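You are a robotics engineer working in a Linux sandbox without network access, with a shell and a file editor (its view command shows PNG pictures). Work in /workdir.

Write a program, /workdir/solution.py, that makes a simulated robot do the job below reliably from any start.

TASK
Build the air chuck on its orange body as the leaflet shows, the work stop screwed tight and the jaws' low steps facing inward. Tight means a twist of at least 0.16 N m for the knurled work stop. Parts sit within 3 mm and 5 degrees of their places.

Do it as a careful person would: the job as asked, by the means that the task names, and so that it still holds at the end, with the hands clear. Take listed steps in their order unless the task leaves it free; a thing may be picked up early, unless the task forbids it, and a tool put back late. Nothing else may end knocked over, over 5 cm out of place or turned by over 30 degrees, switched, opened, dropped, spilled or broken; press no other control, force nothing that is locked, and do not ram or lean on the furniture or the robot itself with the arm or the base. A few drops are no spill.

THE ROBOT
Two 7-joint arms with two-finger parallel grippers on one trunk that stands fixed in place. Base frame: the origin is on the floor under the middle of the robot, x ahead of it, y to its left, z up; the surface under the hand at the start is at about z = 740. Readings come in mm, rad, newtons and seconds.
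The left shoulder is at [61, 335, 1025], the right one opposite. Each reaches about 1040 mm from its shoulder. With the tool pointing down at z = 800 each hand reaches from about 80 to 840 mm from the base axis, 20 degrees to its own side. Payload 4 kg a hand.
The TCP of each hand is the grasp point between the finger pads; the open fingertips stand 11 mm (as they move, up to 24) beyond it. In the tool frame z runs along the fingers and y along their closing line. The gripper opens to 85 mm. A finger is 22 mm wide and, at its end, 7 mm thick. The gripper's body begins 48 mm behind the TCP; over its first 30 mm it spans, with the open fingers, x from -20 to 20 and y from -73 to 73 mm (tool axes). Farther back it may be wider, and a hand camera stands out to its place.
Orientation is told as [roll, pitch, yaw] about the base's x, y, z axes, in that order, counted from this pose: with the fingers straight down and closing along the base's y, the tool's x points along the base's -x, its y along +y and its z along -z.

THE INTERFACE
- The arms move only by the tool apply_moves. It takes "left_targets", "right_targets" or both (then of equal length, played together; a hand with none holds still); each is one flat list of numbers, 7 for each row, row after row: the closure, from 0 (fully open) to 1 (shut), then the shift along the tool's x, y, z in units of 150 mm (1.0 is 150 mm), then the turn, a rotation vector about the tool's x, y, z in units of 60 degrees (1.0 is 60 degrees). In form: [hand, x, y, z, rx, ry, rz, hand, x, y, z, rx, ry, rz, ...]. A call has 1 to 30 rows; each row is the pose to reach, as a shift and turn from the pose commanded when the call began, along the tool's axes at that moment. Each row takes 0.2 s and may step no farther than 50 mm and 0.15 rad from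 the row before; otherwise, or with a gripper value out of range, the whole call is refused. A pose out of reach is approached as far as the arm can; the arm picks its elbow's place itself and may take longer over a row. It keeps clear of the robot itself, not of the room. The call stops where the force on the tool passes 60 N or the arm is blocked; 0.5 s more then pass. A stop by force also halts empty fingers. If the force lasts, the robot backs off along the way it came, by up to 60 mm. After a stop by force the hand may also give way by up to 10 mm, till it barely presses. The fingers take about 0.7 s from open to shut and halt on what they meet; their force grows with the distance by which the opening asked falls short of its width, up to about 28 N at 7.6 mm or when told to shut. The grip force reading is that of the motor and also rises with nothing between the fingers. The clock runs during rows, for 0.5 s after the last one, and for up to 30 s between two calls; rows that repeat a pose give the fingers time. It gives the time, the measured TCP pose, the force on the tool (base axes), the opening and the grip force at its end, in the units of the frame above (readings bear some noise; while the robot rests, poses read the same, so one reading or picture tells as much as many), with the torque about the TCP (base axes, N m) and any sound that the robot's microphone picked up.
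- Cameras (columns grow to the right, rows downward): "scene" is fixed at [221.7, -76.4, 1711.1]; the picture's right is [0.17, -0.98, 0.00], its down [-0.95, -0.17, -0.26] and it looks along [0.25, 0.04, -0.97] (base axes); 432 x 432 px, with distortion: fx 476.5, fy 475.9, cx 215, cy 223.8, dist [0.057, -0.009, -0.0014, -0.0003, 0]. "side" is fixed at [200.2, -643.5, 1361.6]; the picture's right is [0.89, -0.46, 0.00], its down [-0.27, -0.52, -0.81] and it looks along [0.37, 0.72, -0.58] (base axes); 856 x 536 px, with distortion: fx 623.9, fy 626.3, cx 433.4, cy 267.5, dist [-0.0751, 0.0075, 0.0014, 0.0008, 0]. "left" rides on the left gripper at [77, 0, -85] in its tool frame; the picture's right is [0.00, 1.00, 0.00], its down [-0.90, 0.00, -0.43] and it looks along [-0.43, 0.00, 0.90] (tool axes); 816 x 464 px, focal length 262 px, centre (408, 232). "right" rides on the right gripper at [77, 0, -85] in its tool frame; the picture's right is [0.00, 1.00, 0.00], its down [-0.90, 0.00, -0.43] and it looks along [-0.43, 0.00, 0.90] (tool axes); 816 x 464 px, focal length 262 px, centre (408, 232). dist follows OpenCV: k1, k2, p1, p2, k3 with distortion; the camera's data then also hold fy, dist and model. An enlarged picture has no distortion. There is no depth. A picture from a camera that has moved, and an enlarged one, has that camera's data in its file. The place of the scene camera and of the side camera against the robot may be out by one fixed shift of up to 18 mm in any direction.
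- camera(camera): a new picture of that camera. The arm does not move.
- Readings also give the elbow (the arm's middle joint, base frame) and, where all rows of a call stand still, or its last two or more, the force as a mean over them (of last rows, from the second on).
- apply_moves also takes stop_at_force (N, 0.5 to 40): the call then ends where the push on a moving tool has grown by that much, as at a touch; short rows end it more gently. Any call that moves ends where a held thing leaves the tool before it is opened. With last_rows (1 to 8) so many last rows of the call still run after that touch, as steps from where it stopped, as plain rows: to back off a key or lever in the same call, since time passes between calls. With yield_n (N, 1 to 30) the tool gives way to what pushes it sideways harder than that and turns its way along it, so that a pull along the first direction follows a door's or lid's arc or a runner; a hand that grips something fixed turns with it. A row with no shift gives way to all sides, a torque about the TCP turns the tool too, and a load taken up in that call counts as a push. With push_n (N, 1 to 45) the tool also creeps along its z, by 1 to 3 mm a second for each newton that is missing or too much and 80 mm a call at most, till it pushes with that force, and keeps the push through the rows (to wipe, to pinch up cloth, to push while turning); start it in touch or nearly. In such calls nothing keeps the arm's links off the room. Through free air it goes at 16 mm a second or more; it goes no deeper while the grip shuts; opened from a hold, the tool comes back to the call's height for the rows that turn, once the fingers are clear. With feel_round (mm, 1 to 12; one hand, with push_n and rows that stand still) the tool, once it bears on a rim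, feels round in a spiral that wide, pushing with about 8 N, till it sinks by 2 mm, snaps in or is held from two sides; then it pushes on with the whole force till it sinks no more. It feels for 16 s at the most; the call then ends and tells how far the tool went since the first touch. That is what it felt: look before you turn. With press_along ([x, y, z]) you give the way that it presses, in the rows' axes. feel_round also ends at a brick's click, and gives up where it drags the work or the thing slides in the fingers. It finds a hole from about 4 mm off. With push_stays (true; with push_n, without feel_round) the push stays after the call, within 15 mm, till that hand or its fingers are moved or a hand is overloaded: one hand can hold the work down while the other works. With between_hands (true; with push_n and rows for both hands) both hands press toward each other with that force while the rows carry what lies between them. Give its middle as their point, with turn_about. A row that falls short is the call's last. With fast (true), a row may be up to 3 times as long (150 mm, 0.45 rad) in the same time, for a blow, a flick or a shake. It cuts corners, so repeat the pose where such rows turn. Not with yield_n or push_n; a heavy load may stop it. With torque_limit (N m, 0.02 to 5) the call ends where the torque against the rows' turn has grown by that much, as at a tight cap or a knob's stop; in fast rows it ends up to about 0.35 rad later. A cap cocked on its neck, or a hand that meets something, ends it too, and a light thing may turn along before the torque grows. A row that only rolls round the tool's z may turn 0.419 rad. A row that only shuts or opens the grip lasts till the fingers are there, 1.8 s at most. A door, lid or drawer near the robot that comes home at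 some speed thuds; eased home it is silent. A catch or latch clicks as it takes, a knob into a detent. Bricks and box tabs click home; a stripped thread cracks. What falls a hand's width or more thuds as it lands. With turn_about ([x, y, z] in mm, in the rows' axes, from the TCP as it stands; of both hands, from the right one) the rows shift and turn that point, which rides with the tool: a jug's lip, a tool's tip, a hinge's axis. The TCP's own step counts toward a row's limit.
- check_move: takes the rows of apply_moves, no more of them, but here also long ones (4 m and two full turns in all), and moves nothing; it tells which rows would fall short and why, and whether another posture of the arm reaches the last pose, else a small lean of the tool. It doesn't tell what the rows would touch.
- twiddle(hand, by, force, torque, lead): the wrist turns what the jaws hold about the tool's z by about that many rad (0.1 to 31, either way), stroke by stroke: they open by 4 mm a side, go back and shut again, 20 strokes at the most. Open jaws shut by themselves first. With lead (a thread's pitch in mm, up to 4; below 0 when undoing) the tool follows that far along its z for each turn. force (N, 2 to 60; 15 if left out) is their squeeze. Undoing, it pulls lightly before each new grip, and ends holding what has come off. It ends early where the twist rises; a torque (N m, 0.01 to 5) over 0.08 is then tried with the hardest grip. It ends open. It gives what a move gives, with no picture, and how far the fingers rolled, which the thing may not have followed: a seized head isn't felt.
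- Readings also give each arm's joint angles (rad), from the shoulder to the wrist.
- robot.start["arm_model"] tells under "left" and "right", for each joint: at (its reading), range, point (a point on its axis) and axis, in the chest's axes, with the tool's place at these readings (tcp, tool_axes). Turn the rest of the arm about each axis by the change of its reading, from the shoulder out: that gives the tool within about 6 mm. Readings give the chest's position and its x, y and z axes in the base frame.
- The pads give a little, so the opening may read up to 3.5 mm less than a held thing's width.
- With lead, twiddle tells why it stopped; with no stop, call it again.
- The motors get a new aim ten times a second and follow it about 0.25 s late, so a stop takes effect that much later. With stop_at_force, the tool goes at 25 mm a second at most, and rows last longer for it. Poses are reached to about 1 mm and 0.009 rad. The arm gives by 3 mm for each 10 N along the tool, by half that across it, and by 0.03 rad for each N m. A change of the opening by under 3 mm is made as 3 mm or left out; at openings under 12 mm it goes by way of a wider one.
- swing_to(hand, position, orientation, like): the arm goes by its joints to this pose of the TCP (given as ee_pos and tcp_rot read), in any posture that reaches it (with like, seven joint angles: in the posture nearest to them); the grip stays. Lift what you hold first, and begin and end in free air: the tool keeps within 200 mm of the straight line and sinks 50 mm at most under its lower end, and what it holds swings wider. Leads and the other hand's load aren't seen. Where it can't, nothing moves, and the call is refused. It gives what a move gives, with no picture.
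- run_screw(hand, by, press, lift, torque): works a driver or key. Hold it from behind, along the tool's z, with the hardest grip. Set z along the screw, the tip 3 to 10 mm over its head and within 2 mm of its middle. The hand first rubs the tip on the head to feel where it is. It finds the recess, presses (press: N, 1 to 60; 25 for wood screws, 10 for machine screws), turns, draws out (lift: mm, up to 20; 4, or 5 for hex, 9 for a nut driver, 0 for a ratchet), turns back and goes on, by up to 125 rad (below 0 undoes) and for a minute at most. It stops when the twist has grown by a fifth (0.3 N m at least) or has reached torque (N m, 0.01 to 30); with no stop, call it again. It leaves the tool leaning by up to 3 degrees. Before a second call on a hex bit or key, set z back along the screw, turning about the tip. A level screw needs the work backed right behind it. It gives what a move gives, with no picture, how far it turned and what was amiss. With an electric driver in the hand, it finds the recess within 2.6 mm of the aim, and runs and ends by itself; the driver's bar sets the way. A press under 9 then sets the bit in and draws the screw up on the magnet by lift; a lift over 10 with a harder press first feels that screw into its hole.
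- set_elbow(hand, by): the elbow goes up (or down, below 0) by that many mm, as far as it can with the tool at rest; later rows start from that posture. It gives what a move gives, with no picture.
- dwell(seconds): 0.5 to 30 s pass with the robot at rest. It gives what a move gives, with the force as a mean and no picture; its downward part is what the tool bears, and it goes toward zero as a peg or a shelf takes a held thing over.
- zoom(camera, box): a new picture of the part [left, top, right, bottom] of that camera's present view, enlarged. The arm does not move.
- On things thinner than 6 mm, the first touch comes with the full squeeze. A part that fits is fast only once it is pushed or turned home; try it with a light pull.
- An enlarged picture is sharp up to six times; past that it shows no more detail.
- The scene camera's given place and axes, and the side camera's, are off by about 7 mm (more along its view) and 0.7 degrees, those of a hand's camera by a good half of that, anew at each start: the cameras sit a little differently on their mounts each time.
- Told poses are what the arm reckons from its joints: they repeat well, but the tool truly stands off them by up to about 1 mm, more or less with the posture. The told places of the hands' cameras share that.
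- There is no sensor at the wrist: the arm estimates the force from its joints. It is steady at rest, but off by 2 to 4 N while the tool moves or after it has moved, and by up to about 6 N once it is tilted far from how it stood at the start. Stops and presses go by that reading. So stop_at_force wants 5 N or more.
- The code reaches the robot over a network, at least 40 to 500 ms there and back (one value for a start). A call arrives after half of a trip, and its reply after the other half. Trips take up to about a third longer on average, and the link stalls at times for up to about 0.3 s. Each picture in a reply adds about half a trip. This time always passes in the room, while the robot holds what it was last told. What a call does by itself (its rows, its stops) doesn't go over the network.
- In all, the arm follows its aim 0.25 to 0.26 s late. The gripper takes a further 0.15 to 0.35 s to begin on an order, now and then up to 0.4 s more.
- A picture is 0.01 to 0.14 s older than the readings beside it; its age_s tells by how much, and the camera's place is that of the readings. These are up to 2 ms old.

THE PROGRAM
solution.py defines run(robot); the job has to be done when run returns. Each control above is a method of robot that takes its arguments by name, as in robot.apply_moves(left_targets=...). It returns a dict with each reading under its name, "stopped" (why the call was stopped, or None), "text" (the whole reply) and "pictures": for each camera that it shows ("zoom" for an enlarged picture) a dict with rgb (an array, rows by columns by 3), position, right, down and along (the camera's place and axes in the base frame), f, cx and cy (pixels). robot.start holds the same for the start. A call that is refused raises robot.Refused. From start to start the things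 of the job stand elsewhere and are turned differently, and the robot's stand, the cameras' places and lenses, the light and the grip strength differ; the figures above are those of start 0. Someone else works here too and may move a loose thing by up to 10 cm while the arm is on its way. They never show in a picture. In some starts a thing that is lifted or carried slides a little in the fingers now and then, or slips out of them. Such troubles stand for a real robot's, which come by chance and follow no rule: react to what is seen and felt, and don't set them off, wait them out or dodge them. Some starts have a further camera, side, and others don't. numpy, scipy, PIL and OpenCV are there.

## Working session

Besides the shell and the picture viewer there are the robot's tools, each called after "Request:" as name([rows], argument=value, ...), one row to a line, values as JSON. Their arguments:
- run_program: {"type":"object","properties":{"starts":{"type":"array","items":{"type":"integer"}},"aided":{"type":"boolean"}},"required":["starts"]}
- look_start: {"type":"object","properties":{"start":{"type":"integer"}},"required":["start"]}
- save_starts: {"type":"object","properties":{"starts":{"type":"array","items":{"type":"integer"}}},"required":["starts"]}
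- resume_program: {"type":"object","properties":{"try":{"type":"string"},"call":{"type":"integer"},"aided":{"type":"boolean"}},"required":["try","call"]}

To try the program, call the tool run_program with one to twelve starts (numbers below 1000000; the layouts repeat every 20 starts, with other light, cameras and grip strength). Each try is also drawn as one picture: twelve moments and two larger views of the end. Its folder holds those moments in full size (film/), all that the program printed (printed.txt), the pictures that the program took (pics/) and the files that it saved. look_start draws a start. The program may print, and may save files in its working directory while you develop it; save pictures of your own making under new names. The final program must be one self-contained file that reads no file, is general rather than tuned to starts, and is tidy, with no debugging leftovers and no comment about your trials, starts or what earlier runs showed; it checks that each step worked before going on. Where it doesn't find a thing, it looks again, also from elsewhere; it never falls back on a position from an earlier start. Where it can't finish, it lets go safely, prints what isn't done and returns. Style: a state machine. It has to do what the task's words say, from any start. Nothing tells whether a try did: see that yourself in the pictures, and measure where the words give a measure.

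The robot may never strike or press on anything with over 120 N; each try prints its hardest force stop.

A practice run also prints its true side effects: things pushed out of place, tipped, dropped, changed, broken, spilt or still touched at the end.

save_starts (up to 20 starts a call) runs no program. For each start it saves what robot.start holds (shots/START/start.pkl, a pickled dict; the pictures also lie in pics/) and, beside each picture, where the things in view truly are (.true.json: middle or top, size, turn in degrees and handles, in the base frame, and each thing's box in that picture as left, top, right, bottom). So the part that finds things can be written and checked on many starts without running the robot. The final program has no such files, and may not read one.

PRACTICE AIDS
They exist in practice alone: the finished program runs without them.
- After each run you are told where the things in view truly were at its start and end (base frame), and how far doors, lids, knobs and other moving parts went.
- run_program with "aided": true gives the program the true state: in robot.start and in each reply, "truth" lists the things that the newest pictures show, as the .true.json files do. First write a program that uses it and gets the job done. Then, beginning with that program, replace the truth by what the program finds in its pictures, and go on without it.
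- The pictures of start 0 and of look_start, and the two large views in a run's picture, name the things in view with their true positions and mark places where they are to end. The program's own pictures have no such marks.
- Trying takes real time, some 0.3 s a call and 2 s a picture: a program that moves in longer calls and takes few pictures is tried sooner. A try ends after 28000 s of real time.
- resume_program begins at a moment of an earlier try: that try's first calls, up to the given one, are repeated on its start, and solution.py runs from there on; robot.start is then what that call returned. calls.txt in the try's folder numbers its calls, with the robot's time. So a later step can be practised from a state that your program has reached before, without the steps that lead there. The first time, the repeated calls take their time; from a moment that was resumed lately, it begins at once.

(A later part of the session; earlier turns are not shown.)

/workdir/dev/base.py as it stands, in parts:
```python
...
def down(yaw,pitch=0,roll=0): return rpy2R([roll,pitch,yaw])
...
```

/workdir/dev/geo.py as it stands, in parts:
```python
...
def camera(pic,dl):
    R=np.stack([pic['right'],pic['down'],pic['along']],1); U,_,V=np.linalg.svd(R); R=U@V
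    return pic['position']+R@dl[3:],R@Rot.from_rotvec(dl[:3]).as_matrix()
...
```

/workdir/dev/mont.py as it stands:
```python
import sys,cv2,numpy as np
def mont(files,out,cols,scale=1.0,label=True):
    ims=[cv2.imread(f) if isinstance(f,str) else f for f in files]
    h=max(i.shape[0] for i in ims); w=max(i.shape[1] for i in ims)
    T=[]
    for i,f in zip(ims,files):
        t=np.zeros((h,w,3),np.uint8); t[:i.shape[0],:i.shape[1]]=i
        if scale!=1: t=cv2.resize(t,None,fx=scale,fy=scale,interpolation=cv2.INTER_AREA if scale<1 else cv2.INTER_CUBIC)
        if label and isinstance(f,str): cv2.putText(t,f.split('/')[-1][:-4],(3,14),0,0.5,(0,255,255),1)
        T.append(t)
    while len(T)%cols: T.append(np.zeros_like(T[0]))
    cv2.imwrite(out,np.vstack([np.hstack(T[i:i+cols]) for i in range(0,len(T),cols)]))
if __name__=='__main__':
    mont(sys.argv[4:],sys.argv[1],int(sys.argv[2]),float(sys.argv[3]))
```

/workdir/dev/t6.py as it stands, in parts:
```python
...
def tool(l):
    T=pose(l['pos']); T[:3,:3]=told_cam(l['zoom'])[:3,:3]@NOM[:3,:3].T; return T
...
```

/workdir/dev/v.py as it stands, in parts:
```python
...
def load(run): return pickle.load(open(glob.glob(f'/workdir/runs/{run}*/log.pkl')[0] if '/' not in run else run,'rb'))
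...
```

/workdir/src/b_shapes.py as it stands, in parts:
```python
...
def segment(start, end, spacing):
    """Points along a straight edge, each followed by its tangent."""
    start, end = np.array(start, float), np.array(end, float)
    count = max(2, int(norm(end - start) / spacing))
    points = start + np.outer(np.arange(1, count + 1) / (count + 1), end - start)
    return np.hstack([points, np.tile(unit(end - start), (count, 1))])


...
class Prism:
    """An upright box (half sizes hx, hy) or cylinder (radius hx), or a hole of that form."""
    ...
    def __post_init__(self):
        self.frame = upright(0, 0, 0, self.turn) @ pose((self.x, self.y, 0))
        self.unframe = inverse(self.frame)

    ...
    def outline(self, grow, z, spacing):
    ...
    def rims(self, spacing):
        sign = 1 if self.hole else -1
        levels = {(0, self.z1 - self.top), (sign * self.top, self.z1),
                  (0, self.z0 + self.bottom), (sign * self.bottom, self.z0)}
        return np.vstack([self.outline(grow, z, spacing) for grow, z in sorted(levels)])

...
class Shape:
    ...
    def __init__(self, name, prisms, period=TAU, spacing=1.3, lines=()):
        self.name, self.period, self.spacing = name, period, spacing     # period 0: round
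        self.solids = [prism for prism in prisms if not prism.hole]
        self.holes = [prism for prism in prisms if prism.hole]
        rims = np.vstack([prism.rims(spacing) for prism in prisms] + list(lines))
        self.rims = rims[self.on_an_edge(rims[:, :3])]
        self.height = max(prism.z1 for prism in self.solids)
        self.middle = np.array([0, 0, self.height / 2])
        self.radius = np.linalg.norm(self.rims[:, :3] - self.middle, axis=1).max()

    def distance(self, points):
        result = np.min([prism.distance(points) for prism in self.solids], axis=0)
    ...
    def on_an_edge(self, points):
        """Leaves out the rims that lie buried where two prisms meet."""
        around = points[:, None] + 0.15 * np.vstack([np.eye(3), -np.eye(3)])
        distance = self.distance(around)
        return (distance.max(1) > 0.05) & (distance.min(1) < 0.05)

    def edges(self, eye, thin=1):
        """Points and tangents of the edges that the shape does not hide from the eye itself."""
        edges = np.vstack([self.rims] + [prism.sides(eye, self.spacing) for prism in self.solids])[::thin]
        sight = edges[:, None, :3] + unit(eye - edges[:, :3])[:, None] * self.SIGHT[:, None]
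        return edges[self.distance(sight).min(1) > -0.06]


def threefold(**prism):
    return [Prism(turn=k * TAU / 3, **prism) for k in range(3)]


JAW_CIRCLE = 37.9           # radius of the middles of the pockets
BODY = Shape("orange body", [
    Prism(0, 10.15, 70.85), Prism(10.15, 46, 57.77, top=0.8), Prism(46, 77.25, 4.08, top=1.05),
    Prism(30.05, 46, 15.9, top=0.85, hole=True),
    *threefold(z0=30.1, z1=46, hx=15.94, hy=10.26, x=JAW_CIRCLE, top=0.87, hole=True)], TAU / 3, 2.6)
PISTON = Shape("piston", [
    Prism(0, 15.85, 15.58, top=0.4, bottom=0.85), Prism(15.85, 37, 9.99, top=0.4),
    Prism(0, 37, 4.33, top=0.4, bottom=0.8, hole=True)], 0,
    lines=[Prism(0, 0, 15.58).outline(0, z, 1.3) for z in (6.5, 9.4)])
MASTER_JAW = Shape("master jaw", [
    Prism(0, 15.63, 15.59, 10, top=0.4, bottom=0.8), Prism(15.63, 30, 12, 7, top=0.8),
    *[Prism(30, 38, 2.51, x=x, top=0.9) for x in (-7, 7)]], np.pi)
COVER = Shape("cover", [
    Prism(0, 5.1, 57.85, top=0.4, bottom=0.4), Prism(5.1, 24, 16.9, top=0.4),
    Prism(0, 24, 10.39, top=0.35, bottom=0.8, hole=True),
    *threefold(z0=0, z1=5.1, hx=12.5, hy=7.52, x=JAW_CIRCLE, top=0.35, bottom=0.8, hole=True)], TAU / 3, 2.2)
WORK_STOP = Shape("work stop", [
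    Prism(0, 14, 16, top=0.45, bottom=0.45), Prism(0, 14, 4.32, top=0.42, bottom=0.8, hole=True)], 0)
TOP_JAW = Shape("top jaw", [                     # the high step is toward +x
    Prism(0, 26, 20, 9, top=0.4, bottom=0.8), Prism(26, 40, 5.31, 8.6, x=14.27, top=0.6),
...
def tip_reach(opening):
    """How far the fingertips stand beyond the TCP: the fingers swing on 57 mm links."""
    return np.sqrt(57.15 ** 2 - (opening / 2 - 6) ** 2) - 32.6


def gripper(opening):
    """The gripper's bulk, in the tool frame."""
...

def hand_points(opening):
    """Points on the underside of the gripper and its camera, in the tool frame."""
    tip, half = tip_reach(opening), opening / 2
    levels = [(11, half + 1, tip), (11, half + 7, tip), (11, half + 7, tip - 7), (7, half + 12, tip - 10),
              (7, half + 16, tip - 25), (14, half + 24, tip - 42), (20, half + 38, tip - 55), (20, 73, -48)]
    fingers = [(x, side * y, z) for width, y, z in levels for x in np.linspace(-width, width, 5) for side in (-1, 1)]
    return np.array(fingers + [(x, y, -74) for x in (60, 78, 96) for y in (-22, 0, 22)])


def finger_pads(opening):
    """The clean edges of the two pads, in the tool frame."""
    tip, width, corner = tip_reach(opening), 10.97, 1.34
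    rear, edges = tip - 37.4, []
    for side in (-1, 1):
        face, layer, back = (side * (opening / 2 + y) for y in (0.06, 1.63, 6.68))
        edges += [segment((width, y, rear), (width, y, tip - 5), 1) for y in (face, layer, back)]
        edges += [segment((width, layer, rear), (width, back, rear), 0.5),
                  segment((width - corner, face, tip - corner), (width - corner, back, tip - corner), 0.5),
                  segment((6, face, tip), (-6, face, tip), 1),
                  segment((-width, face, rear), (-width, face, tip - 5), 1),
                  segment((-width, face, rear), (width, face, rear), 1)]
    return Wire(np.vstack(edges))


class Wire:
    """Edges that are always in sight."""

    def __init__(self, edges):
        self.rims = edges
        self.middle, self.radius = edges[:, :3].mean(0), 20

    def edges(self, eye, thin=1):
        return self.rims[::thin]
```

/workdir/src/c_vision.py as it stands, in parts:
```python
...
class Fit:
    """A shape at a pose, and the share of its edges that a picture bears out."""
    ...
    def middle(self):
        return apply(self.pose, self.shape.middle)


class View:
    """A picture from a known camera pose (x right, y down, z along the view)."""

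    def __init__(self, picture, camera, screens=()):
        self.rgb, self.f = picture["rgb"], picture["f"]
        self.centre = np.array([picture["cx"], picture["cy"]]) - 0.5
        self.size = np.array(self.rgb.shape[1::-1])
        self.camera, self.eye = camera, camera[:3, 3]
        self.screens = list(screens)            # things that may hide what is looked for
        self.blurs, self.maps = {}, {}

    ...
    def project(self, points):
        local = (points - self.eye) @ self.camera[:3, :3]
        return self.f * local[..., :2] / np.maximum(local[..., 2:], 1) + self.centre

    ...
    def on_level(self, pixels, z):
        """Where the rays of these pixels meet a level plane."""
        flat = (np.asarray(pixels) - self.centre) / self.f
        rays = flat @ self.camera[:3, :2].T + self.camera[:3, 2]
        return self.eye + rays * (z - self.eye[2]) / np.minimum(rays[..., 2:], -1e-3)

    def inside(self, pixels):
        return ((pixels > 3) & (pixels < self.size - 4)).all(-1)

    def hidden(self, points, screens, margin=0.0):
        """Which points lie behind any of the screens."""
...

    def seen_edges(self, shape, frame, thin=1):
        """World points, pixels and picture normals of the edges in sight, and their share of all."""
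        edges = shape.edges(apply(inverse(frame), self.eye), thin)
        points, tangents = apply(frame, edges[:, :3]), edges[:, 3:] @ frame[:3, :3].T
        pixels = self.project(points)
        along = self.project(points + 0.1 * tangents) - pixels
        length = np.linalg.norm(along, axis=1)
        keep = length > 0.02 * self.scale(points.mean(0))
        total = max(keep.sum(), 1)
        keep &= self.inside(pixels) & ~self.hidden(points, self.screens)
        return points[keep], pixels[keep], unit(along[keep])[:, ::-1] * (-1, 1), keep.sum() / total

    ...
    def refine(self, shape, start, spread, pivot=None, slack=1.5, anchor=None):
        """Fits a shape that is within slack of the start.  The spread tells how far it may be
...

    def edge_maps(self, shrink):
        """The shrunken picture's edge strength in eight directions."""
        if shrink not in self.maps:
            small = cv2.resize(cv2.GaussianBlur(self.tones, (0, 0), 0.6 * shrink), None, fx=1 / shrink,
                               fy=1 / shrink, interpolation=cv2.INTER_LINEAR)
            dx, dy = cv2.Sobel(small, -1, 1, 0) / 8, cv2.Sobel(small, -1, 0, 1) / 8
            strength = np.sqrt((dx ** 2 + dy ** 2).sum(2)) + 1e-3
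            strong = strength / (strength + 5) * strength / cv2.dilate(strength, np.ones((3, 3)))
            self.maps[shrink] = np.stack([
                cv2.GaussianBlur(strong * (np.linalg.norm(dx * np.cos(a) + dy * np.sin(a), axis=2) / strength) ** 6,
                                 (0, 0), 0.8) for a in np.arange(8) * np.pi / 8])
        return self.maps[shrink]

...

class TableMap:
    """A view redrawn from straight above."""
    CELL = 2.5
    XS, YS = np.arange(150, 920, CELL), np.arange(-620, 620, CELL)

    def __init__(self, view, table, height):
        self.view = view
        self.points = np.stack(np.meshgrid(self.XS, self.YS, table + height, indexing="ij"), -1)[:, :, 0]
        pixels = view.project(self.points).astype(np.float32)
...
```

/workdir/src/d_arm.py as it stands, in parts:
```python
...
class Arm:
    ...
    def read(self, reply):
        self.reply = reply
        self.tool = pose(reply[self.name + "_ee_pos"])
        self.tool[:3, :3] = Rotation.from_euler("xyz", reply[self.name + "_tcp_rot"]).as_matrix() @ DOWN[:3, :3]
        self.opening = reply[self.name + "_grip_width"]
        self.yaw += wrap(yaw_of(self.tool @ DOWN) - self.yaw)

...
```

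```bash
cd /workdir && grep -h -i "short" runs/*/printed.txt | cut -c1-420 | head -6; echo; grep -n -B6 -A3 "left the tool" runs/006_start0/printed.txt | cut -c1-220; cat dev/lib.py dev/v.py dev/t7.py
```

```text
SHORT None ['left hand out of reach, approached as far as the arm can: row 5 (row 5: joint 4 at its end (1 is at the shoulder); short by 21.0 mm and 0.122 rad)', "left joints allow a turn about the tool's z of: [1.92, -4.189]"]
SHORT None ['right hand out of reach, approached as far as the arm can: row 7 (row 7: joint 4, 6 at its end (1 is at the shoulder); short by 6.0 mm and 0.122 rad)', "right joints allow a turn about the tool's z of: [3.142, -2.793]"]
carry: the right arm stopped short: stopped in row 6 (right hand): the held thing left the tool; the commanded pose is now the measured one
   r t336.6 [533.5  30.6 841.3] yaw0.007 lean [ 6.01 -1.96] w 38.0 0.0 F [-0.4, -1.7, -0.9] Mz 0.07 q7 -3.06  ['right hand out of reach, approached as far as the arm can: row 5 (row 5: joint 7 at its end (1 is at the shoulder); short by 1.0 mm and 0.157 rad)']
release: the right arm stopped short: out of reach
   l t396.8 [533.7  29.9 846.3] yaw4.981 lean [-1.93 -0.53] w 38.4 0.2 F [0.0, 0.4, -1.4] Mz 0.07 q7 3.06  ['left hand out of reach, approached as far as the arm can: row 5 (row 5: joint 7 at its end (1 is at the shoulder); short by 1.0 mm and 0.087 rad)']

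52-   r t29.4 [ 420.  -102.   817.9] yaw-2.618 lean [-0.87 -0.5 ] w 31.6 0.1 F [-0.9, 0.4, 0.1] Mz -0.08 q7 -0.32  
53-      #16 piston 0.96 ev488 [ 417.07 -100.96  740.15] yaw -0.3 tilt 0.1
54-   r t30.9 [ 417.2 -100.3  816.3] yaw-2.627 lean [-1.74 -0.98] w 31.6 0.0 F [-0.4, 0.1, -1.1] Mz -0.15 q7 -0.34  
55-   r t33.2 [ 417.3 -101.1  784.4] yaw-2.618 lean [-1.73 -1.  ] w 31.6 0.1 F [-0.8, 1.1, -0.3] Mz -0.03 q7 -0.35  
56-   r t34.6 [ 417.2 -101.   784.5] yaw-2.618 lean [-1.73 -1.  ] w 19.6 27.7 F [-1.1, 1.3, -0.2] Mz -0.02 q7 -0.35  
57-== carry ('right', 'piston', 0) cpu 13
58:   r t36.3 [ 417.  -101.4  876.1] yaw-2.618 lean [-0.73 -2.73] w 0.0 21.9 F [-2.3, 0.1, -1.7] Mz -0.18 q7 -0.27 stopped in row 6 (right hand): the held thing left the tool; the commanded pose is now the measured one [
59:carry: the right arm stopped short: stopped in row 6 (right hand): the held thing left the tool; the commanded pose is now the measured one
import glob,pickle,sys
exec(compile(''.join(open(f).read() for f in sorted(glob.glob('/workdir/src/*.py'))),'src','exec'))
sys.path.insert(0,'/workdir/dev')
from mont import mont
np.set_printoptions(precision=2,suppress=True,linewidth=200)
def told_cam(pic):
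    R=np.stack([pic['right'],pic['down'],pic['along']],1); U,_,V=np.linalg.svd(R); T=np.eye(4); T[:3,:3]=U@V; T[:3,3]=pic['position']; return T
def draw(view,fits,k=1,gamma=.75,crop=None):
    im=cv2.resize((255*(view.rgb[...,::-1]/255.)**gamma).astype(np.uint8),None,fx=k,fy=k,interpolation=cv2.INTER_CUBIC)
    for j,f in enumerate(fits):
        P,u,n,sh=view.seen_edges(f.shape,f.pose)
        if len(u)==0: continue
        st,w=view.find_edges(u,n,2,.6)
        for (x,y),ok in zip(u,(abs(st)<1)&(w>0)):
            cv2.circle(im,(int(((x+.5)*k-.5)*16),int(((y+.5)*k-.5)*16)),12,(0,255,0) if ok else (255,0,255),-1,cv2.LINE_AA,4)
        cv2.putText(im,f"{getattr(f.shape,'name','')} {f.score:.2f}",(5,45+22*j),0,.7,(0,255,255),2)
    return im
"""usage: v.py RUN idx... [-a all fits] [-n no overlay] [-s scale] [-c cols]"""
from lib import *
SH={s.name:s for s in (BODY,PISTON,MASTER_JAW,COVER,WORK_STOP,TOP_JAW)}
def load(run): return pickle.load(open(glob.glob(f'/workdir/runs/{run}*/log.pkl')[0] if '/' not in run else run,'rb'))
def view_of(l):
    pic=dict(l['pic'],rgb=cv2.imdecode(l['png'],1))
    return View(pic,l['camera'],[Fit(gripper(l['opening']) if n=='gripper' else SH.get(n) or eval(n),p) for n,p in l['screens'] if n=='gripper' or n in SH])
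if __name__=='__main__':
    a=sys.argv[1:]; opt=lambda k,d:(type(d)(a[a.index(k)+1]) if k in a else d)
    sc,cols=opt('-s',1.0),opt('-c',2); ims=[]; L=None
    for i,x in enumerate(a):
        if x[0]=='-' or a[i-1] in('-s','-c'): continue
        if not x.isdigit(): L=load(x); run=x; continue
        l=L[int(x)]; v=view_of(l)
        fs=[Fit(SH[n] if n in SH else finger_pads(85),p,s) for n,p,s,_ in l['fits'] if n in SH or n=='pads']
        if fs and '-a' not in a: fs=[max(fs,key=lambda f:f.score)]
        im=draw(v,[] if '-n' in a else fs); cv2.putText(im,f"{run} #{x} {l['state']} {l['arm']}",(5,20),0,.6,(255,255,0),2); ims.append(im)
    mont(ims,'/workdir/tmp/m.png',cols,sc)
from lib import *
from base import rpy2R
import json,time
ims=[];tot=miss=fp=0
for n in range(20):
    d=pickle.load(open(f'shots/{n}/start.pkl','rb'))
    th={}
    for f in glob.glob(f'shots/{n}/pics/*.true.json'):
        for t in json.load(open(f))['things']:
            if any(k in t['name'] for k in ('master','stepped','chuck piston','chuck cover','work stop')): th[tuple(t['centre'])]=t
    for h in ('left','right'):
        pic=d['pictures'][h]; T=pose(d[h+'_ee_pos']); T[:3,:3]=rpy2R(d[h+'_tcp_rot'])
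        t0=time.time()
        v=View(pic,told_cam(pic)); pads=finger_pads(85); ray=unit(apply(T,pads.middle)-v.eye)
        f=v.search([Fit(pads,shifted(T,ray*k)) for k in (-12,-6,0,6,12)],12,[.001,.001,.001,10,10,10],keep=3)
        v=View(pic,T@inverse(f.pose)@told_cam(pic),[Fit(gripper(85),T)])
        m=TableMap(v,740,40); sp=m.orange_spots()
        fs=[v.search([Fit(BODY,upright(*p[:2],740,a)) for a in np.arange(0,BODY.period,.2)],30,[.005,.005,.3,20,20,10]) for p in sp]
        print(n,h,'pads %.2f'%f.score,(inverse(T)@f.pose)[:3,3],[('%.2f'%b.score,round(norm(p[:2]-b.pose[:2,3]))) for b,p in zip(fs,sp)],'%.1fs'%(time.time()-t0))
        if not fs: continue
        b=max(fs,key=lambda f:f.score)
        m=TableMap(v,740,15); sp=m.loose_spots(b.middle,[b])
        im=np.clip(np.exp(m.tones)-12,0,255).astype(np.uint8)[...,::-1].copy(); im[~m.seen]//=4; bare=m.bare(b.middle); im[bare]=im[bare]//2+np.uint8([0,60,0])
        cell=lambda p:(int((p[1]-m.YS[0])/m.CELL),int((p[0]-m.XS[0])/m.CELL))
        for p,r in sp: cv2.circle(im,cell(p),int(r/m.CELL)+2,(255,0,255),1)
        for c,t in th.items():
            x,y=cell(c)
            if not m.seen[y-6:y+7,x-6:x+7].all(): continue
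            e=min([norm(p[:2]-c[:2]) for p,r in sp]+[99]); tot+=1
            if e>18: miss+=1; cv2.drawMarker(im,(x,y),(0,0,255),0,20,1); print('   miss',t['name'],c,round(e))
        fp+=sum(min(norm(p[:2]-c[:2]) for c in th)>30 for p,r in sp)
        ims.append(im[::-1,::-1].copy())
print(tot,miss,fp)
mont(ims[:20],'tmp/m.png',4,1); mont(ims[20:],'tmp/m2.png',4,1)
```

```bash
cd /workdir && mkdir -p tmp/v1 && cp src/*.py tmp/v1/ && cat > src/a_head.py <<'EOF'
"""Builds the air chuck: piston, master jaws, cover, work stop, top jaws.

Every part is found by fitting its edge model to pictures of the hand cameras, measured again
between the fingers, set down under a force limit and checked in its place.  A part that was
moved or has slipped out is looked for again and, where it lies on its side, stood up first.
Lengths are in mm, angles in rad, and a pose is a 4 x 4 matrix in the base frame.
"""
from dataclasses import dataclass, replace
from functools import cached_property, lru_cache
from itertools import islice, product

import cv2
import numpy as np
from scipy.spatial.transform import Rotation

TAU = 2 * np.pi
QUARTER = TAU / 4


# ------------------------------------------------------------------------------------- poses

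def pose(position=(0, 0, 0), turn=(0, 0, 0)):
    """Pose from a position and a rotation vector."""
    result = np.eye(4)
    result[:3, :3] = cv2.Rodrigues(np.array(turn, float))[0]
    result[:3, 3] = position
    return result


def upright(x, y, z, yaw=0.0):
    return pose((x, y, z), (0, 0, yaw))


def spin(angle):
    return pose(turn=(0, 0, angle))


def pitch(angle):
    return pose(turn=(0, angle, 0))


def inverse(frame):
    return np.linalg.inv(frame)


def apply(frame, points):
    return np.asarray(points, float) @ frame[:3, :3].T + frame[:3, 3]


def shifted(frame, by):
    return pose(by) @ frame


def raised(frame, by):
    return shifted(frame, (0, 0, by))


def turned(frame, turn, about):
    """The pose turned by a rotation vector about a point."""
    return pose(about, turn) @ pose(-np.asarray(about, float)) @ frame


def between(one, other, share):
    step = inverse(one) @ other
    return one @ pose(share * step[:3, 3], share * turn_of(step))


def close(one, other, distance, angle):
    step = inverse(one) @ other
    return norm(step[:3, 3]) < distance and norm(turn_of(step)) < angle


def turn_of(frame):
    return Rotation.from_matrix(frame[:3, :3]).as_rotvec()


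def yaw_of(frame):
    """Twist about the vertical of a pose that is not upside down."""
    return np.arctan2(frame[1, 0] - frame[0, 1], frame[0, 0] + frame[1, 1])


def tilt_of(frame):
    return np.arccos(np.clip(frame[2, 2], -1, 1))


def lean_of(frame):
    """The rotation vector that tips the vertical into the pose's z."""
    return unit(np.array([-frame[1, 2], frame[0, 2], 0])) * tilt_of(frame)


def wrap(angle, period=TAU):
    return (angle + period / 2) % period - period / 2


def norm(vector):
    return float(np.linalg.norm(vector))


def unit(vectors):
    return vectors / np.maximum(np.linalg.norm(vectors, axis=-1, keepdims=True), 1e-9)


EOF
python3 - <<'EOF'
import re
s=open('/workdir/src/b_shapes.py').read()
s=s.replace('''        self.frame = upright(0, 0, 0, self.turn) @ pose((self.x, self.y, 0))''','''        self.frame = spin(self.turn) @ pose((self.x, self.y, 0))''')
s=s.replace('''        self.rims = rims[self.on_an_edge(rims[:, :3])]
        self.height = max(prism.z1 for prism in self.solids)
        self.middle = np.array([0, 0, self.height / 2])
        self.radius = np.linalg.norm(self.rims[:, :3] - self.middle, axis=1).max()
''','''        self.rims = rims[self.on_an_edge(rims[:, :3])]
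        self.points = self.rims[:, :3]
        self.height = max(prism.z1 for prism in self.solids)
        self.middle = np.array([0, 0, self.height / 2])
        self.radius = np.linalg.norm(self.points - self.middle, axis=1).max()
''')
s=s.replace('''        return edges[self.distance(sight).min(1) > -0.06]

''','''        return edges[self.distance(sight).min(1) > -0.06]

    def turns(self, step):
        """Turns about its axis that cover all looks of the shape."""
        return np.arange(0, (self.period or step) - 0.01, step)

    def aligned(self, frame, like):
        """Of the poses in which the shape looks as in the frame, the one nearest to another pose."""
        turn = yaw_of(inverse(frame) @ like)
        return frame @ spin(turn - wrap(turn, self.period) if self.period else turn)

    def attitudes(self, tilts, step=QUARTER):
        """The shape tipped by each of the tilts, to sides that are a step apart, at all yaws."""
        for tilt in tilts:
            if np.sin(tilt) < 0.01:
                yield from (spin(yaw) @ pitch(tilt) for yaw in self.turns(0.2))
            else:
                yield from (spin(yaw) @ pitch(tilt) @ spin(side)
                            for yaw, side in product(np.arange(0, TAU, 0.22), self.turns(step)))

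    def resting(self, attitude, spot):
        """The pose in that attitude with the middle above the spot and the lowest point level with it."""
        under = np.r_[apply(attitude, self.middle)[:2], apply(attitude, self.points)[:, 2].min()]
        return shifted(attitude, spot - under)

''')
s=s.replace('''    Prism(0, 14, 16, top=0.45, bottom=0.45), Prism(0, 14, 4.32, top=0.42, bottom=0.8, hole=True)], 0)''','''    Prism(0, 3, 12), Prism(3, 14, 16, top=0.45, bottom=0.45),
    Prism(0, 14, 4.32, top=0.42, bottom=0.8, hole=True)], 0)''')
a=s.index('def hand_points'); b=s.index('def finger_pads')
s=s[:a]+'''@lru_cache
def hand_points(opening):
    """Points all over the fingers, the gripper, its camera and the wrist, in the tool frame."""
    def section(x0, x1, y0, y1, z):
        corners = np.array([(x0, y0, z), (x1, y0, z), (x1, y1, z), (x0, y1, z)])
        return np.vstack([corners] + [segment(corners[i - 1], corners[i], 4 if z > -30 else 12)[:, :3] for i in range(4)])

    tip, half = tip_reach(opening), opening / 2
    depths, widths, backs = (0, 7, 10, 25, 42, 55, tip + 48), (11, 11, 11, 11, 14, 20, 20), (7, 7, 12, 16, 24, 38, 73 - half)
    finger = np.vstack([section(-np.interp(depth, depths, widths), np.interp(depth, depths, widths),
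                                half, half + np.interp(depth, depths, backs), tip - depth)
                        for depth in (*range(0, 42, 4), 48, 55, tip + 48)])
    return np.vstack([finger, finger * (1, -1, 1), section(-20, 20, -73, 73, -78),
                      *[section(55, 96, -22, 22, z) for z in (-74, -100)],
                      *[Prism(0, 0, 45).outline(0, z, 14)[:, :3] for z in range(-80, -320, -20)]])


'''+s[b:]
s=s.replace('''    """Edges that are always in sight."""

    def __init__(self, edges):
        self.rims = edges
        self.middle, self.radius = edges[:, :3].mean(0), 20
''','''    """Edges that are always in sight."""
    radius, spacing = 20, 1

    def __init__(self, edges):
        self.rims, self.middle = edges, edges[:, :3].mean(0)
''')
open('/workdir/src/b_shapes.py','w').write(s)

s=open('/workdir/src/c_vision.py').read()
s=s.replace('''        return apply(self.pose, self.shape.middle)

''','''        return apply(self.pose, self.shape.middle)

    @property
    def points(self):
        return apply(self.pose, self.shape.points)

    def distance(self, points, limit=20.0):
        """How near any of the points comes, up to the limit."""
        near = points[np.linalg.norm(points - self.middle, axis=1) < self.shape.radius + limit]
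        return self.shape.distance(apply(inverse(self.pose), near)).min(initial=limit)

''',1)
open('/workdir/src/c_vision.py','w').write(s)
EOF
```

```text
(no output)
```

```bash
cd /workdir && python3 - <<'EOF'
s=open('/workdir/src/a_head.py').read()
s=s.replace('from scipy.spatial.transform import Rotation','from scipy.ndimage import maximum_filter\nfrom scipy.spatial.transform import Rotation')
open('/workdir/src/a_head.py','w').write(s)
s=open('/workdir/src/c_vision.py').read()
s=s.replace('''    def __init__(self, picture, camera, screens=()):''','''    def __init__(self, picture, camera, hand=(), known=()):''')
s=s.replace('''        self.screens = list(screens)            # things that may hide what is looked for
''','''        self.known, self.screens = list(known), [*hand, *known]     # these may hide what is looked for
''')
s=s.replace('''    def seen_edges(self, shape, frame, thin=1):''','''    def seen_edges(self, shape, frame, thin=1, screened=True):''')
s=s.replace('''~self.hidden(points, self.screens)
        return points[keep]''','''~self.hidden(points, self.screens if screened else ())
        return points[keep]''')
a=s.index('    def edge_maps'); b=s.index('class TableMap')
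s=s[:a]+'''    def edge_cells(self, pixels, normals, shrink):
        """Direction, row and column of edges in the edge maps."""
        cells = np.clip(np.round((pixels + 0.5) / shrink - 0.5).astype(int), 0, self.size // shrink - 1)
        return np.round(np.arctan2(normals[:, 1], normals[:, 0]) / (np.pi / 8)).astype(int) % 8, cells[:, 1], cells[:, 0]

    def edge_maps(self, shrink):
        """The shrunken picture's edge strength in eight directions, without the known things' edges."""
        if shrink not in self.maps:
            small = cv2.resize(cv2.GaussianBlur(self.tones, (0, 0), 0.6 * shrink), None, fx=1 / shrink,
                               fy=1 / shrink, interpolation=cv2.INTER_LINEAR)
            dx, dy = cv2.Sobel(small, -1, 1, 0) / 8, cv2.Sobel(small, -1, 0, 1) / 8
            strength = np.sqrt((dx ** 2 + dy ** 2).sum(2)) + 1e-3
            strong = strength / (strength + 5) * strength / cv2.dilate(strength, np.ones((3, 3)))
            maps = np.stack([
                cv2.GaussianBlur(strong * (np.linalg.norm(dx * np.cos(a) + dy * np.sin(a), axis=2) / strength) ** 6,
                                 (0, 0), 0.8) for a in np.arange(8) * np.pi / 8])
            known = np.zeros(maps.shape, bool)
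            for thing in self.known:
                _, pixels, normals, _ = self.seen_edges(thing.shape, thing.pose, screened=False)
                known[self.edge_cells(pixels, normals, shrink)] = True
            self.maps[shrink] = maps * ~maximum_filter(known, (3, 5, 5), mode=("wrap", "constant", "constant"))
        return self.maps[shrink]

    def slide(self, shape, frame, reach):
        """Slides a guess over its level, up to reach, to where its edges agree best with the picture."""
        middle = apply(frame, shape.middle)
        scale = self.scale(middle)
        shrink = max(1, round(scale * min(shape.radius / 28, 1.4)))
        _, pixels, normals, share = self.seen_edges(shape, frame, 3)
        if share < 0.2:
            return Fit(shape, frame)
        count = int(np.ceil(reach * scale / shrink))
        padded = np.pad(self.edge_maps(shrink), ((0, 0), (count, count), (count, count)))
        windows = np.lib.stride_tricks.sliding_window_view(padded, (2 * count + 1,) * 2, axis=(1, 2))
        votes = windows[self.edge_cells(pixels, normals, shrink)].mean(0)
        row, column = np.unravel_index(votes.argmax(), votes.shape)
        moved = self.on_level(self.project(middle) + shrink * (np.array([column, row]) - count), middle[2])
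        return Fit(shape, shifted(frame, moved - middle), float(votes.max()))

    def search(self, shape, guesses, reach, spread, keep=3):
        """The fits that grow from the likeliest of the guessed poses, the best first."""
        slid = sorted((self.slide(shape, guess, reach) for guess in guesses), key=lambda fit: -fit.score)
        fits = [self.refine(shape, fit.pose, spread, slack=max(2.5, shape.radius / 14)) for fit in slid[:keep]]
        return sorted(fits, key=self.evidence, reverse=True)

    def strange_spots(self, middle, radius):
        """The places round a point, on its level, that show the most edges which no known thing has."""
        shrink = max(1, round(self.scale(middle)))
        edges = self.edge_maps(shrink).max(0)
        cells = np.moveaxis(np.indices(edges.shape)[::-1], 0, -1)
        points = self.on_level(shrink * (cells + 0.5) - 0.5, middle[2])
        near = np.linalg.norm(points - middle, axis=2) < radius
        near[near] = ~self.hidden(points[near], self.screens[:1], 4)
        density = cv2.GaussianBlur(edges ** 2 * near, (0, 0), 9 * self.scale(middle) / shrink)
        return [point for point, _ in islice(peaks(density, points, density.max() / 3, lambda _: 32), 3)]


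def peaks(values, points, least, gap):
    """Yields the points and values of a map's peaks, the highest first, each gap(value) from the next."""
    values = values.copy()
    while values.max() > least:
        cell = np.unravel_index(values.argmax(), values.shape)
        yield points[cell], float(values[cell])
        values[np.linalg.norm(points - points[cell], axis=2) < gap(values[cell])] = 0


class TableMap:
    """A view redrawn from straight above."""
    CELL = 2.5
    XS, YS = np.arange(150, 920, CELL), np.arange(-620, 620, CELL)

    def __init__(self, view, table, height):
        self.view = view
        self.points = np.stack(np.meshgrid(self.XS, self.YS, table + height, indexing="ij"), -1)[:, :, 0]
        pixels = view.project(self.points).astype(np.float32)
        self.feet = view.on_level(pixels, table)
        self.seen = view.inside(pixels) & (unit(view.eye - self.points)[..., 2] > 0.6)
        self.seen &= ~self.behind(view.screens, self.seen, 3)
        self.tones = np.log(cv2.remap(view.rgb, pixels[..., 0], pixels[..., 1], cv2.INTER_LINEAR) + np.float32(12))

    @classmethod
    def cells(cls, points):
        """The rows and columns of the cells under the points."""
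        return tuple(np.clip(np.round((points[..., axis] - ticks[0]) / cls.CELL).astype(int), 0, len(ticks) - 1)
                     for axis, ticks in enumerate((cls.XS, cls.YS)))

    @classmethod
    def depth(cls, cells):
        """How far each cell lies within the marked ones."""
        return cls.CELL * cv2.distanceTransform(cells.astype(np.uint8), cv2.DIST_L2, 5)

    def behind(self, screens, cells, margin):
        result = np.zeros_like(cells)
        result[cells] = self.view.hidden(self.feet[cells], screens, margin)
        return result

    def orange_spots(self):
        red, green, blue = np.moveaxis(self.tones, 2, 0)
        orange = cv2.GaussianBlur(np.clip(np.minimum(red - blue, 4 * (red - green)) - 0.5, 0, 0.8) * self.seen, (0, 0), 14)
        return [point for point, _ in islice(peaks(orange, self.points, 0.06, lambda _: 130), 3)]

    def patches(self, cells, least):
        """The connected patches of the marked cells that are at least that large."""
        _, labels, figures, _ = cv2.connectedComponentsWithStats(cells.astype(np.uint8), connectivity=4)
        areas = figures[1:, cv2.CC_STAT_AREA] * self.CELL ** 2
        return [labels == label + 1 for label in np.flatnonzero(areas > least)]

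    def bare(self, middle):
        """The bare table: wide, smooth patches of the colour that is commonest round the middle."""
        def alike(difference, hue, shade):
            brightness = difference.mean(-1, keepdims=True)
            return (np.linalg.norm(difference - brightness, axis=-1) < hue) & (abs(brightness[..., 0]) < shade)

        tones = cv2.GaussianBlur(self.tones, (0, 0), 0.8)
        slope = np.linalg.norm(cv2.morphologyEx(tones, cv2.MORPH_GRADIENT, np.ones((3, 3))), axis=2)
        smooth = self.patches(self.seen & (slope < 0.06 + 2 * np.median(slope[self.seen])), 3000)
        near = np.linalg.norm(self.points - middle, axis=2) < 300
        if not smooth:
            return np.zeros_like(near)
        colour = np.median(tones[max(smooth, key=lambda patch: (patch & near).sum())], axis=0)
        core = np.any([patch for patch in smooth if alike(np.median(tones[patch], axis=0) - colour, 0.13, 0.35)], axis=0)
        weight = core.astype(np.float32)
        local = cv2.blur(tones * weight[..., None], (25, 25)) / (cv2.blur(weight, (25, 25))[..., None] + 1e-6)
        return np.any(self.patches(core | self.seen & alike(self.tones - local, 0.09, 0.25), 1500), axis=0)

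    def plain(self, bare, known):
        """The cells that show the bare table or a known thing."""
        return bare | self.behind(known, ~bare, 4)

    def blots(self, plain):
        """Middles and radii of the other patches, as far as they are of a part's size."""
        cells = self.seen & ~plain & (self.depth(self.depth(~plain) < 68) > 72)
        found = []
        for point, radius in peaks(cv2.GaussianBlur(self.depth(cells), (0, 0), 0.8), self.points, 6.3, lambda r: r + 14):
            ring = self.seen & (abs(np.linalg.norm(self.points - point, axis=2) - radius - 16) < 4)
            if plain[ring].sum() > 0.5 * ring.sum():
                found.append((point, radius))
        return found
'''
open('/workdir/src/c_vision.py','w').write(s)
EOF
cat > src/d_arm.py <<'EOF'


# -------------------------------------------------------------------------------------- arms

class Fault(Exception):
    """A step did not work."""


DOWN = np.diag([-1.0, 1, -1, 1])        # turns an upright pose into a tool that points down
OPEN, SHUT = 85.0, 0.0


def pointing_down(x, y, z, yaw=0.0):
    return upright(x, y, z, yaw) @ DOWN


def slant_of(tool):
    return tilt_of(tool @ DOWN)


def backed(tool, by):
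    return tool @ pose((0, 0, -by))


def told_pose(picture):
    result = pose(picture["position"])
    result[:3, :3] = Rotation.from_matrix(np.c_[picture["right"], picture["down"], picture["along"]]).as_matrix()
    return result


class Arm:
    """One arm with its gripper and its camera."""
    WRIST = (0, 0, -310)                # the wrist's middle in the tool frame
    NEAREST, FARTHEST = 265, 716        # its distance from the shoulder

    def __init__(self, robot, name):
        self.robot, self.name, start = robot, name, robot.start
        self.side = 1 if name == "left" else -1
        self.shoulder = np.add(start["chest position"], start["arm_model"][name]["point"][1])
        self.asked = OPEN
        self.read(start)
        self.lens = start["pictures"][name]
        self.told_mount = inverse(self.tool) @ told_pose(self.lens)
        self.mount = self.told_mount

    def read(self, reply):
        self.stopped, self.opening = reply["stopped"], reply[self.name + "_grip_width"]
        self.tool = pose(reply[self.name + "_ee_pos"])
        self.tool[:3, :3] = Rotation.from_euler("xyz", reply[self.name + "_tcp_rot"]).as_matrix() @ DOWN[:3, :3]
        self.commanded = self.tool.copy()
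        rough = self.bearing(self.tool) + self.side * (2.65 - reply[self.name + "_joint angles"][6]) / 0.87
        self.yaw = rough + wrap(yaw_of(self.tool @ DOWN) - rough)       # counts the wrist's full turns

    @property
    def position(self):
        return self.tool[:3, 3]

    # reach

    def bearing(self, tool):
        x, y, _ = apply(tool, self.WRIST) - self.shoulder
        return np.arctan2(y, x)

    def stretch(self, tool):
        return norm(apply(tool, self.WRIST) - self.shoulder)

    def twist(self, tool):
        """How far the wrist is wound from where the camera faces the shoulder: 0 to a full turn."""
        return (self.side * (yaw_of(tool @ DOWN) - self.bearing(tool)) + 0.1) % TAU - 0.1

    def wound(self, point, twist):
        """The tool pointing down at a point with that twist of the wrist."""
        return pointing_down(*point, self.bearing(pointing_down(*point)) + self.side * twist)

    def reaches(self, tool):
        return self.NEAREST <= self.stretch(tool) <= self.FARTHEST

    def strain(self, tool):
        """What speaks against a pose: full stretch, a slant (most of all in the arm's plane), the wrist's stops."""
        slant, twist = slant_of(tool), self.twist(tool)
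        along = (spin(-self.bearing(tool)) @ tool)[0, 2]
        return (max(0, self.stretch(tool) - 680) / 20 + 4 * slant + 6 * along ** 2
                + 8 * max(0, 0.25 + slant - twist, twist - 5.9 + slant))

    def leaning(self, tool):
        """The pose, leaned about the TCP as far as it takes to bring the wrist within reach."""
        axis = unit(np.cross(tool[:3, 3] - self.shoulder, (0, 0, 1)))
        way = 1 if self.stretch(tool) > self.FARTHEST else -1
        leaned = (turned(tool, way * angle * axis, tool[:3, 3]) for angle in np.arange(0, 0.5, 0.005))
        return next(filter(self.reaches, leaned), tool)

    # motion

    def path(self, *targets, step=35.0, turn=0.12):
        """Poses along straight lines through the targets, turning the way that the wrist can go."""
        def coordinates(tool, yaw):
            return np.r_[tool[:3, 3], lean_of(tool @ DOWN), yaw + wrap(yaw_of(tool @ DOWN) - yaw)]

        way = [coordinates(self.commanded, self.yaw)]
        for target in targets:
            end = coordinates(target, way[-1][6])
            twist = self.side * (end[6] - self.bearing(target))
            if not -0.25 < twist < TAU - 0.05 and abs(end[6] - way[-1][6]) > 0.05:
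                end[6] += self.side * (self.twist(target) - twist)
            change = end - way[-1]
            count = int(np.ceil(max(norm(change[:3]) / step, norm(change[3:]) / turn, 1)))
            way += list(np.linspace(way[-1], end, count + 1)[1:])
        return [pose(at[:3], at[3:6]) @ pointing_down(0, 0, 0, at[6]) for at in way[1:]]

    def rows(self, poses):
        steps = [inverse(self.commanded) @ target for target in poses]
        rows = [(1 - self.asked / OPEN, *step[:3, 3] / 150, *turn_of(step) / (np.pi / 3)) for step in steps]
        return {self.name + "_targets": np.ravel(rows).tolist()}

    def can_pass(self, *targets):
        """Asks the robot whether its joints allow a way through the targets."""
        try:
            reply = self.robot.check_move(**self.rows(self.path(*targets, step=400, turn=0.8)))
        except self.robot.Refused:
            return False
        return "fall short" not in reply["text"]

    def send(self, poses, **options):
        """Moves through the poses in one call.  True if nothing stopped the arm on its way."""
        reply = self.robot.apply_moves(**self.rows(poses), **options)
        self.read(reply)
        arrived = not self.stopped and "out of reach" not in reply["text"] and close(self.tool, poses[-1], 8, 0.05)
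        if arrived:
            self.commanded = between(poses[-1], self.tool, 0.25)
        return arrived

    def follow(self, poses, **options):
        for first in range(0, len(poses), 20):
            stage = poses[first:first + 20]
            if not self.send(stage + 2 * stage[-1:], **options):
                raise Fault(f"the {self.name} arm stopped short: {self.stopped or 'out of reach'}")

    def go(self, target, step=35.0, **options):
        self.follow(self.path(target, step=step), **options)

    def rise_to(self, z):
        if self.position[2] < z - 2:
            way = self.path(raised(self.commanded, z - self.commanded[2, 3]), step=20)
            self.follow([self.leaning(tool) for tool in way])

    def set_fingers(self, opening):
        self.asked = float(np.clip(opening, SHUT, OPEN))
        self.send([self.commanded])

    def twiddle(self, by, **options):
        self.read(self.robot.twiddle(hand=self.name, by=by, force=20, **options))
        self.asked = self.opening

    # sight

    def view(self, picture, known=()):
        self.tool[:3, :3] = told_pose(picture)[:3, :3] @ self.told_mount[:3, :3].T
        return View(picture, self.tool @ self.mount, [Fit(gripper(self.opening), self.tool.copy())], known)

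    def look(self):
        return self.view(self.robot.camera(camera=self.name)["pictures"][self.name])

    def zoom(self, point, radius, known=()):
        """An enlarged view of what lies within that radius of a point."""
        whole = View(self.lens, self.tool @ self.mount)
        half = whole.size / 2 * np.clip(2 * radius * whole.scale(point) / whole.size[1], 1 / 6, 1)
        middle = np.clip(whole.project(point), half, whole.size - half)
        box = [int(round(edge)) for edge in (*(middle - half), *(middle + half))]
        return self.view(self.robot.zoom(camera=self.name, box=box)["pictures"]["zoom"], known)

    def calibrate(self):
        """Finds where the camera truly sits from the look of the open fingers."""
        pads = finger_pads(self.opening - 0.2)
        view = self.zoom(apply(self.tool, pads.middle), 42)
        view.screens = []
        sight = unit(apply(self.tool, pads.middle) - view.eye)
        guesses = [shifted(self.tool, depth * sight) for depth in np.arange(-16, 17, 4)]
        fit = view.search(pads, guesses, 14, (0.005, 0.005, 0.005, 10, 10, 10), keep=4)[0]
        if fit.score < 0.6:
            raise Fault(f"the {self.name} camera does not show the fingers clearly")
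        self.mount = shifted(self.mount, pads.middle - apply(inverse(self.tool) @ fit.pose, pads.middle))
EOF
grep -h "pads" runs/00[67]*/printed.txt | cut -c1-100
```

```text
      #0 pads 0.99 ev0 [ 433.98  127.23 1077.96] yaw 0.0 tilt 0.4
      #1 pads 0.97 ev0 [ 480.51 -252.82 1079.98] yaw 0.3 tilt 0.2
      #0 pads 0.81 ev0 [ 486.01  228.86 1017.71] yaw -0.0 tilt 0.1
      #1 pads 0.97 ev0 [ 445.72 -127.78 1065.77] yaw 0.5 tilt 0.2
      #0 pads 0.98 ev0 [ 484.4   245.78 1021.62] yaw 0.3 tilt 0.2
      #1 pads 0.94 ev0 [ 438.96 -143.72 1048.87] yaw 0.2 tilt 0.2
      #0 pads 0.98 ev0 [ 447.27  115.94 1050.87] yaw -0.4 tilt 0.6
      #1 pads 0.96 ev0 [ 483.47 -258.63 1026.11] yaw -0.3 tilt 0.2
      #0 pads 0.95 ev0 [ 466.46  273.39 1071.85] yaw 0.1 tilt 0.4
      #1 pads 0.92 ev0 [ 443.37 -130.9  1053.09] yaw -0.0 tilt 0.2
```

```bash
cd /workdir && python3 - <<'EOF'
import pickle,glob,collections,numpy as np
S=collections.defaultdict(list)
for f in glob.glob('runs/007*/log.pkl'):
    for l in pickle.load(open(f,'rb')):
        if l['state'] in('aim','check','pick','level'):
            for n,p,s,st in l['fits']: S[l['state'],n].append(round(s,2))
for k in sorted(S): print(k,sorted(S[k]))
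EOF
```

```text
('aim', 'cover') [0.74, 0.78, 0.81, 0.81]
('aim', 'master jaw') [0.74, 0.74, 0.75, 0.76, 0.82, 0.83, 0.85, 0.85, 0.87, 0.87, 0.87, 0.88, 0.88, 0.88, 0.91, 0.93]
('aim', 'orange body') [np.float64(0.21), np.float64(0.25), np.float64(0.31), np.float64(0.31), np.float64(0.34), np.float64(0.39), np.float64(0.41), np.float64(0.45), np.float64(0.59), np.float64(0.75), np.float64(0.77), np.float64(0.8), 0.82, np.float64(0.84), 0.85, 0.86, 0.86, 0.86, 0.88, np.float64(0.88), 0.89, 0.9, 0.9, 0.91, 0.92, 0.92, 0.93, 0.93, 0.93, 0.94]
('aim', 'piston') [0.88, 0.89, 0.93, 0.94]
('aim', 'top jaw') [0.77, 0.81, 0.84, 0.86, 0.86, 0.88, 0.9, 0.91]
('aim', 'work stop') [0.74, 0.74, 0.75, 0.77]
('check', 'cover') [0.83, 0.85, 0.91, 0.92]
('check', 'master jaw') [0.79, 0.79, 0.8, 0.83, 0.86, 0.9, 0.92, 0.93, 0.94, 0.96, 0.96, 0.96, 0.97, 0.97, 0.97, 0.97]
('check', 'piston') [0.84, 0.86, 0.89, 0.91]
('check', 'top jaw') [0.88, 0.89, 0.93, 0.93, 0.94, 0.94, 0.95, 0.95]
('check', 'work stop') [0.77, 0.8]
('level', 'orange body') [np.float64(0.59), np.float64(0.73), 0.81, 0.88, 0.88, 0.89, 0.89, 0.9, 0.9, 0.9, 0.91, 0.93, 0.93, 0.94, 0.95, 0.96]
('pick', 'cover') [0.73, 0.76, 0.79, 0.8]
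('pick', 'master jaw') [0.81, 0.92, 0.92, 0.95, 0.96, 0.96, 0.97, 0.97, 0.97, 0.97, 0.97, 0.97, 0.98, 0.98, 0.98, 0.98]
('pick', 'piston') [0.83, 0.87, 0.93, 0.95]
('pick', 'top jaw') [0.91, 0.92, 0.92, 0.93, 0.93, 0.93, 0.93, 0.94]
('pick', 'work stop') [0.77, 0.79, 0.8, 0.83]
```

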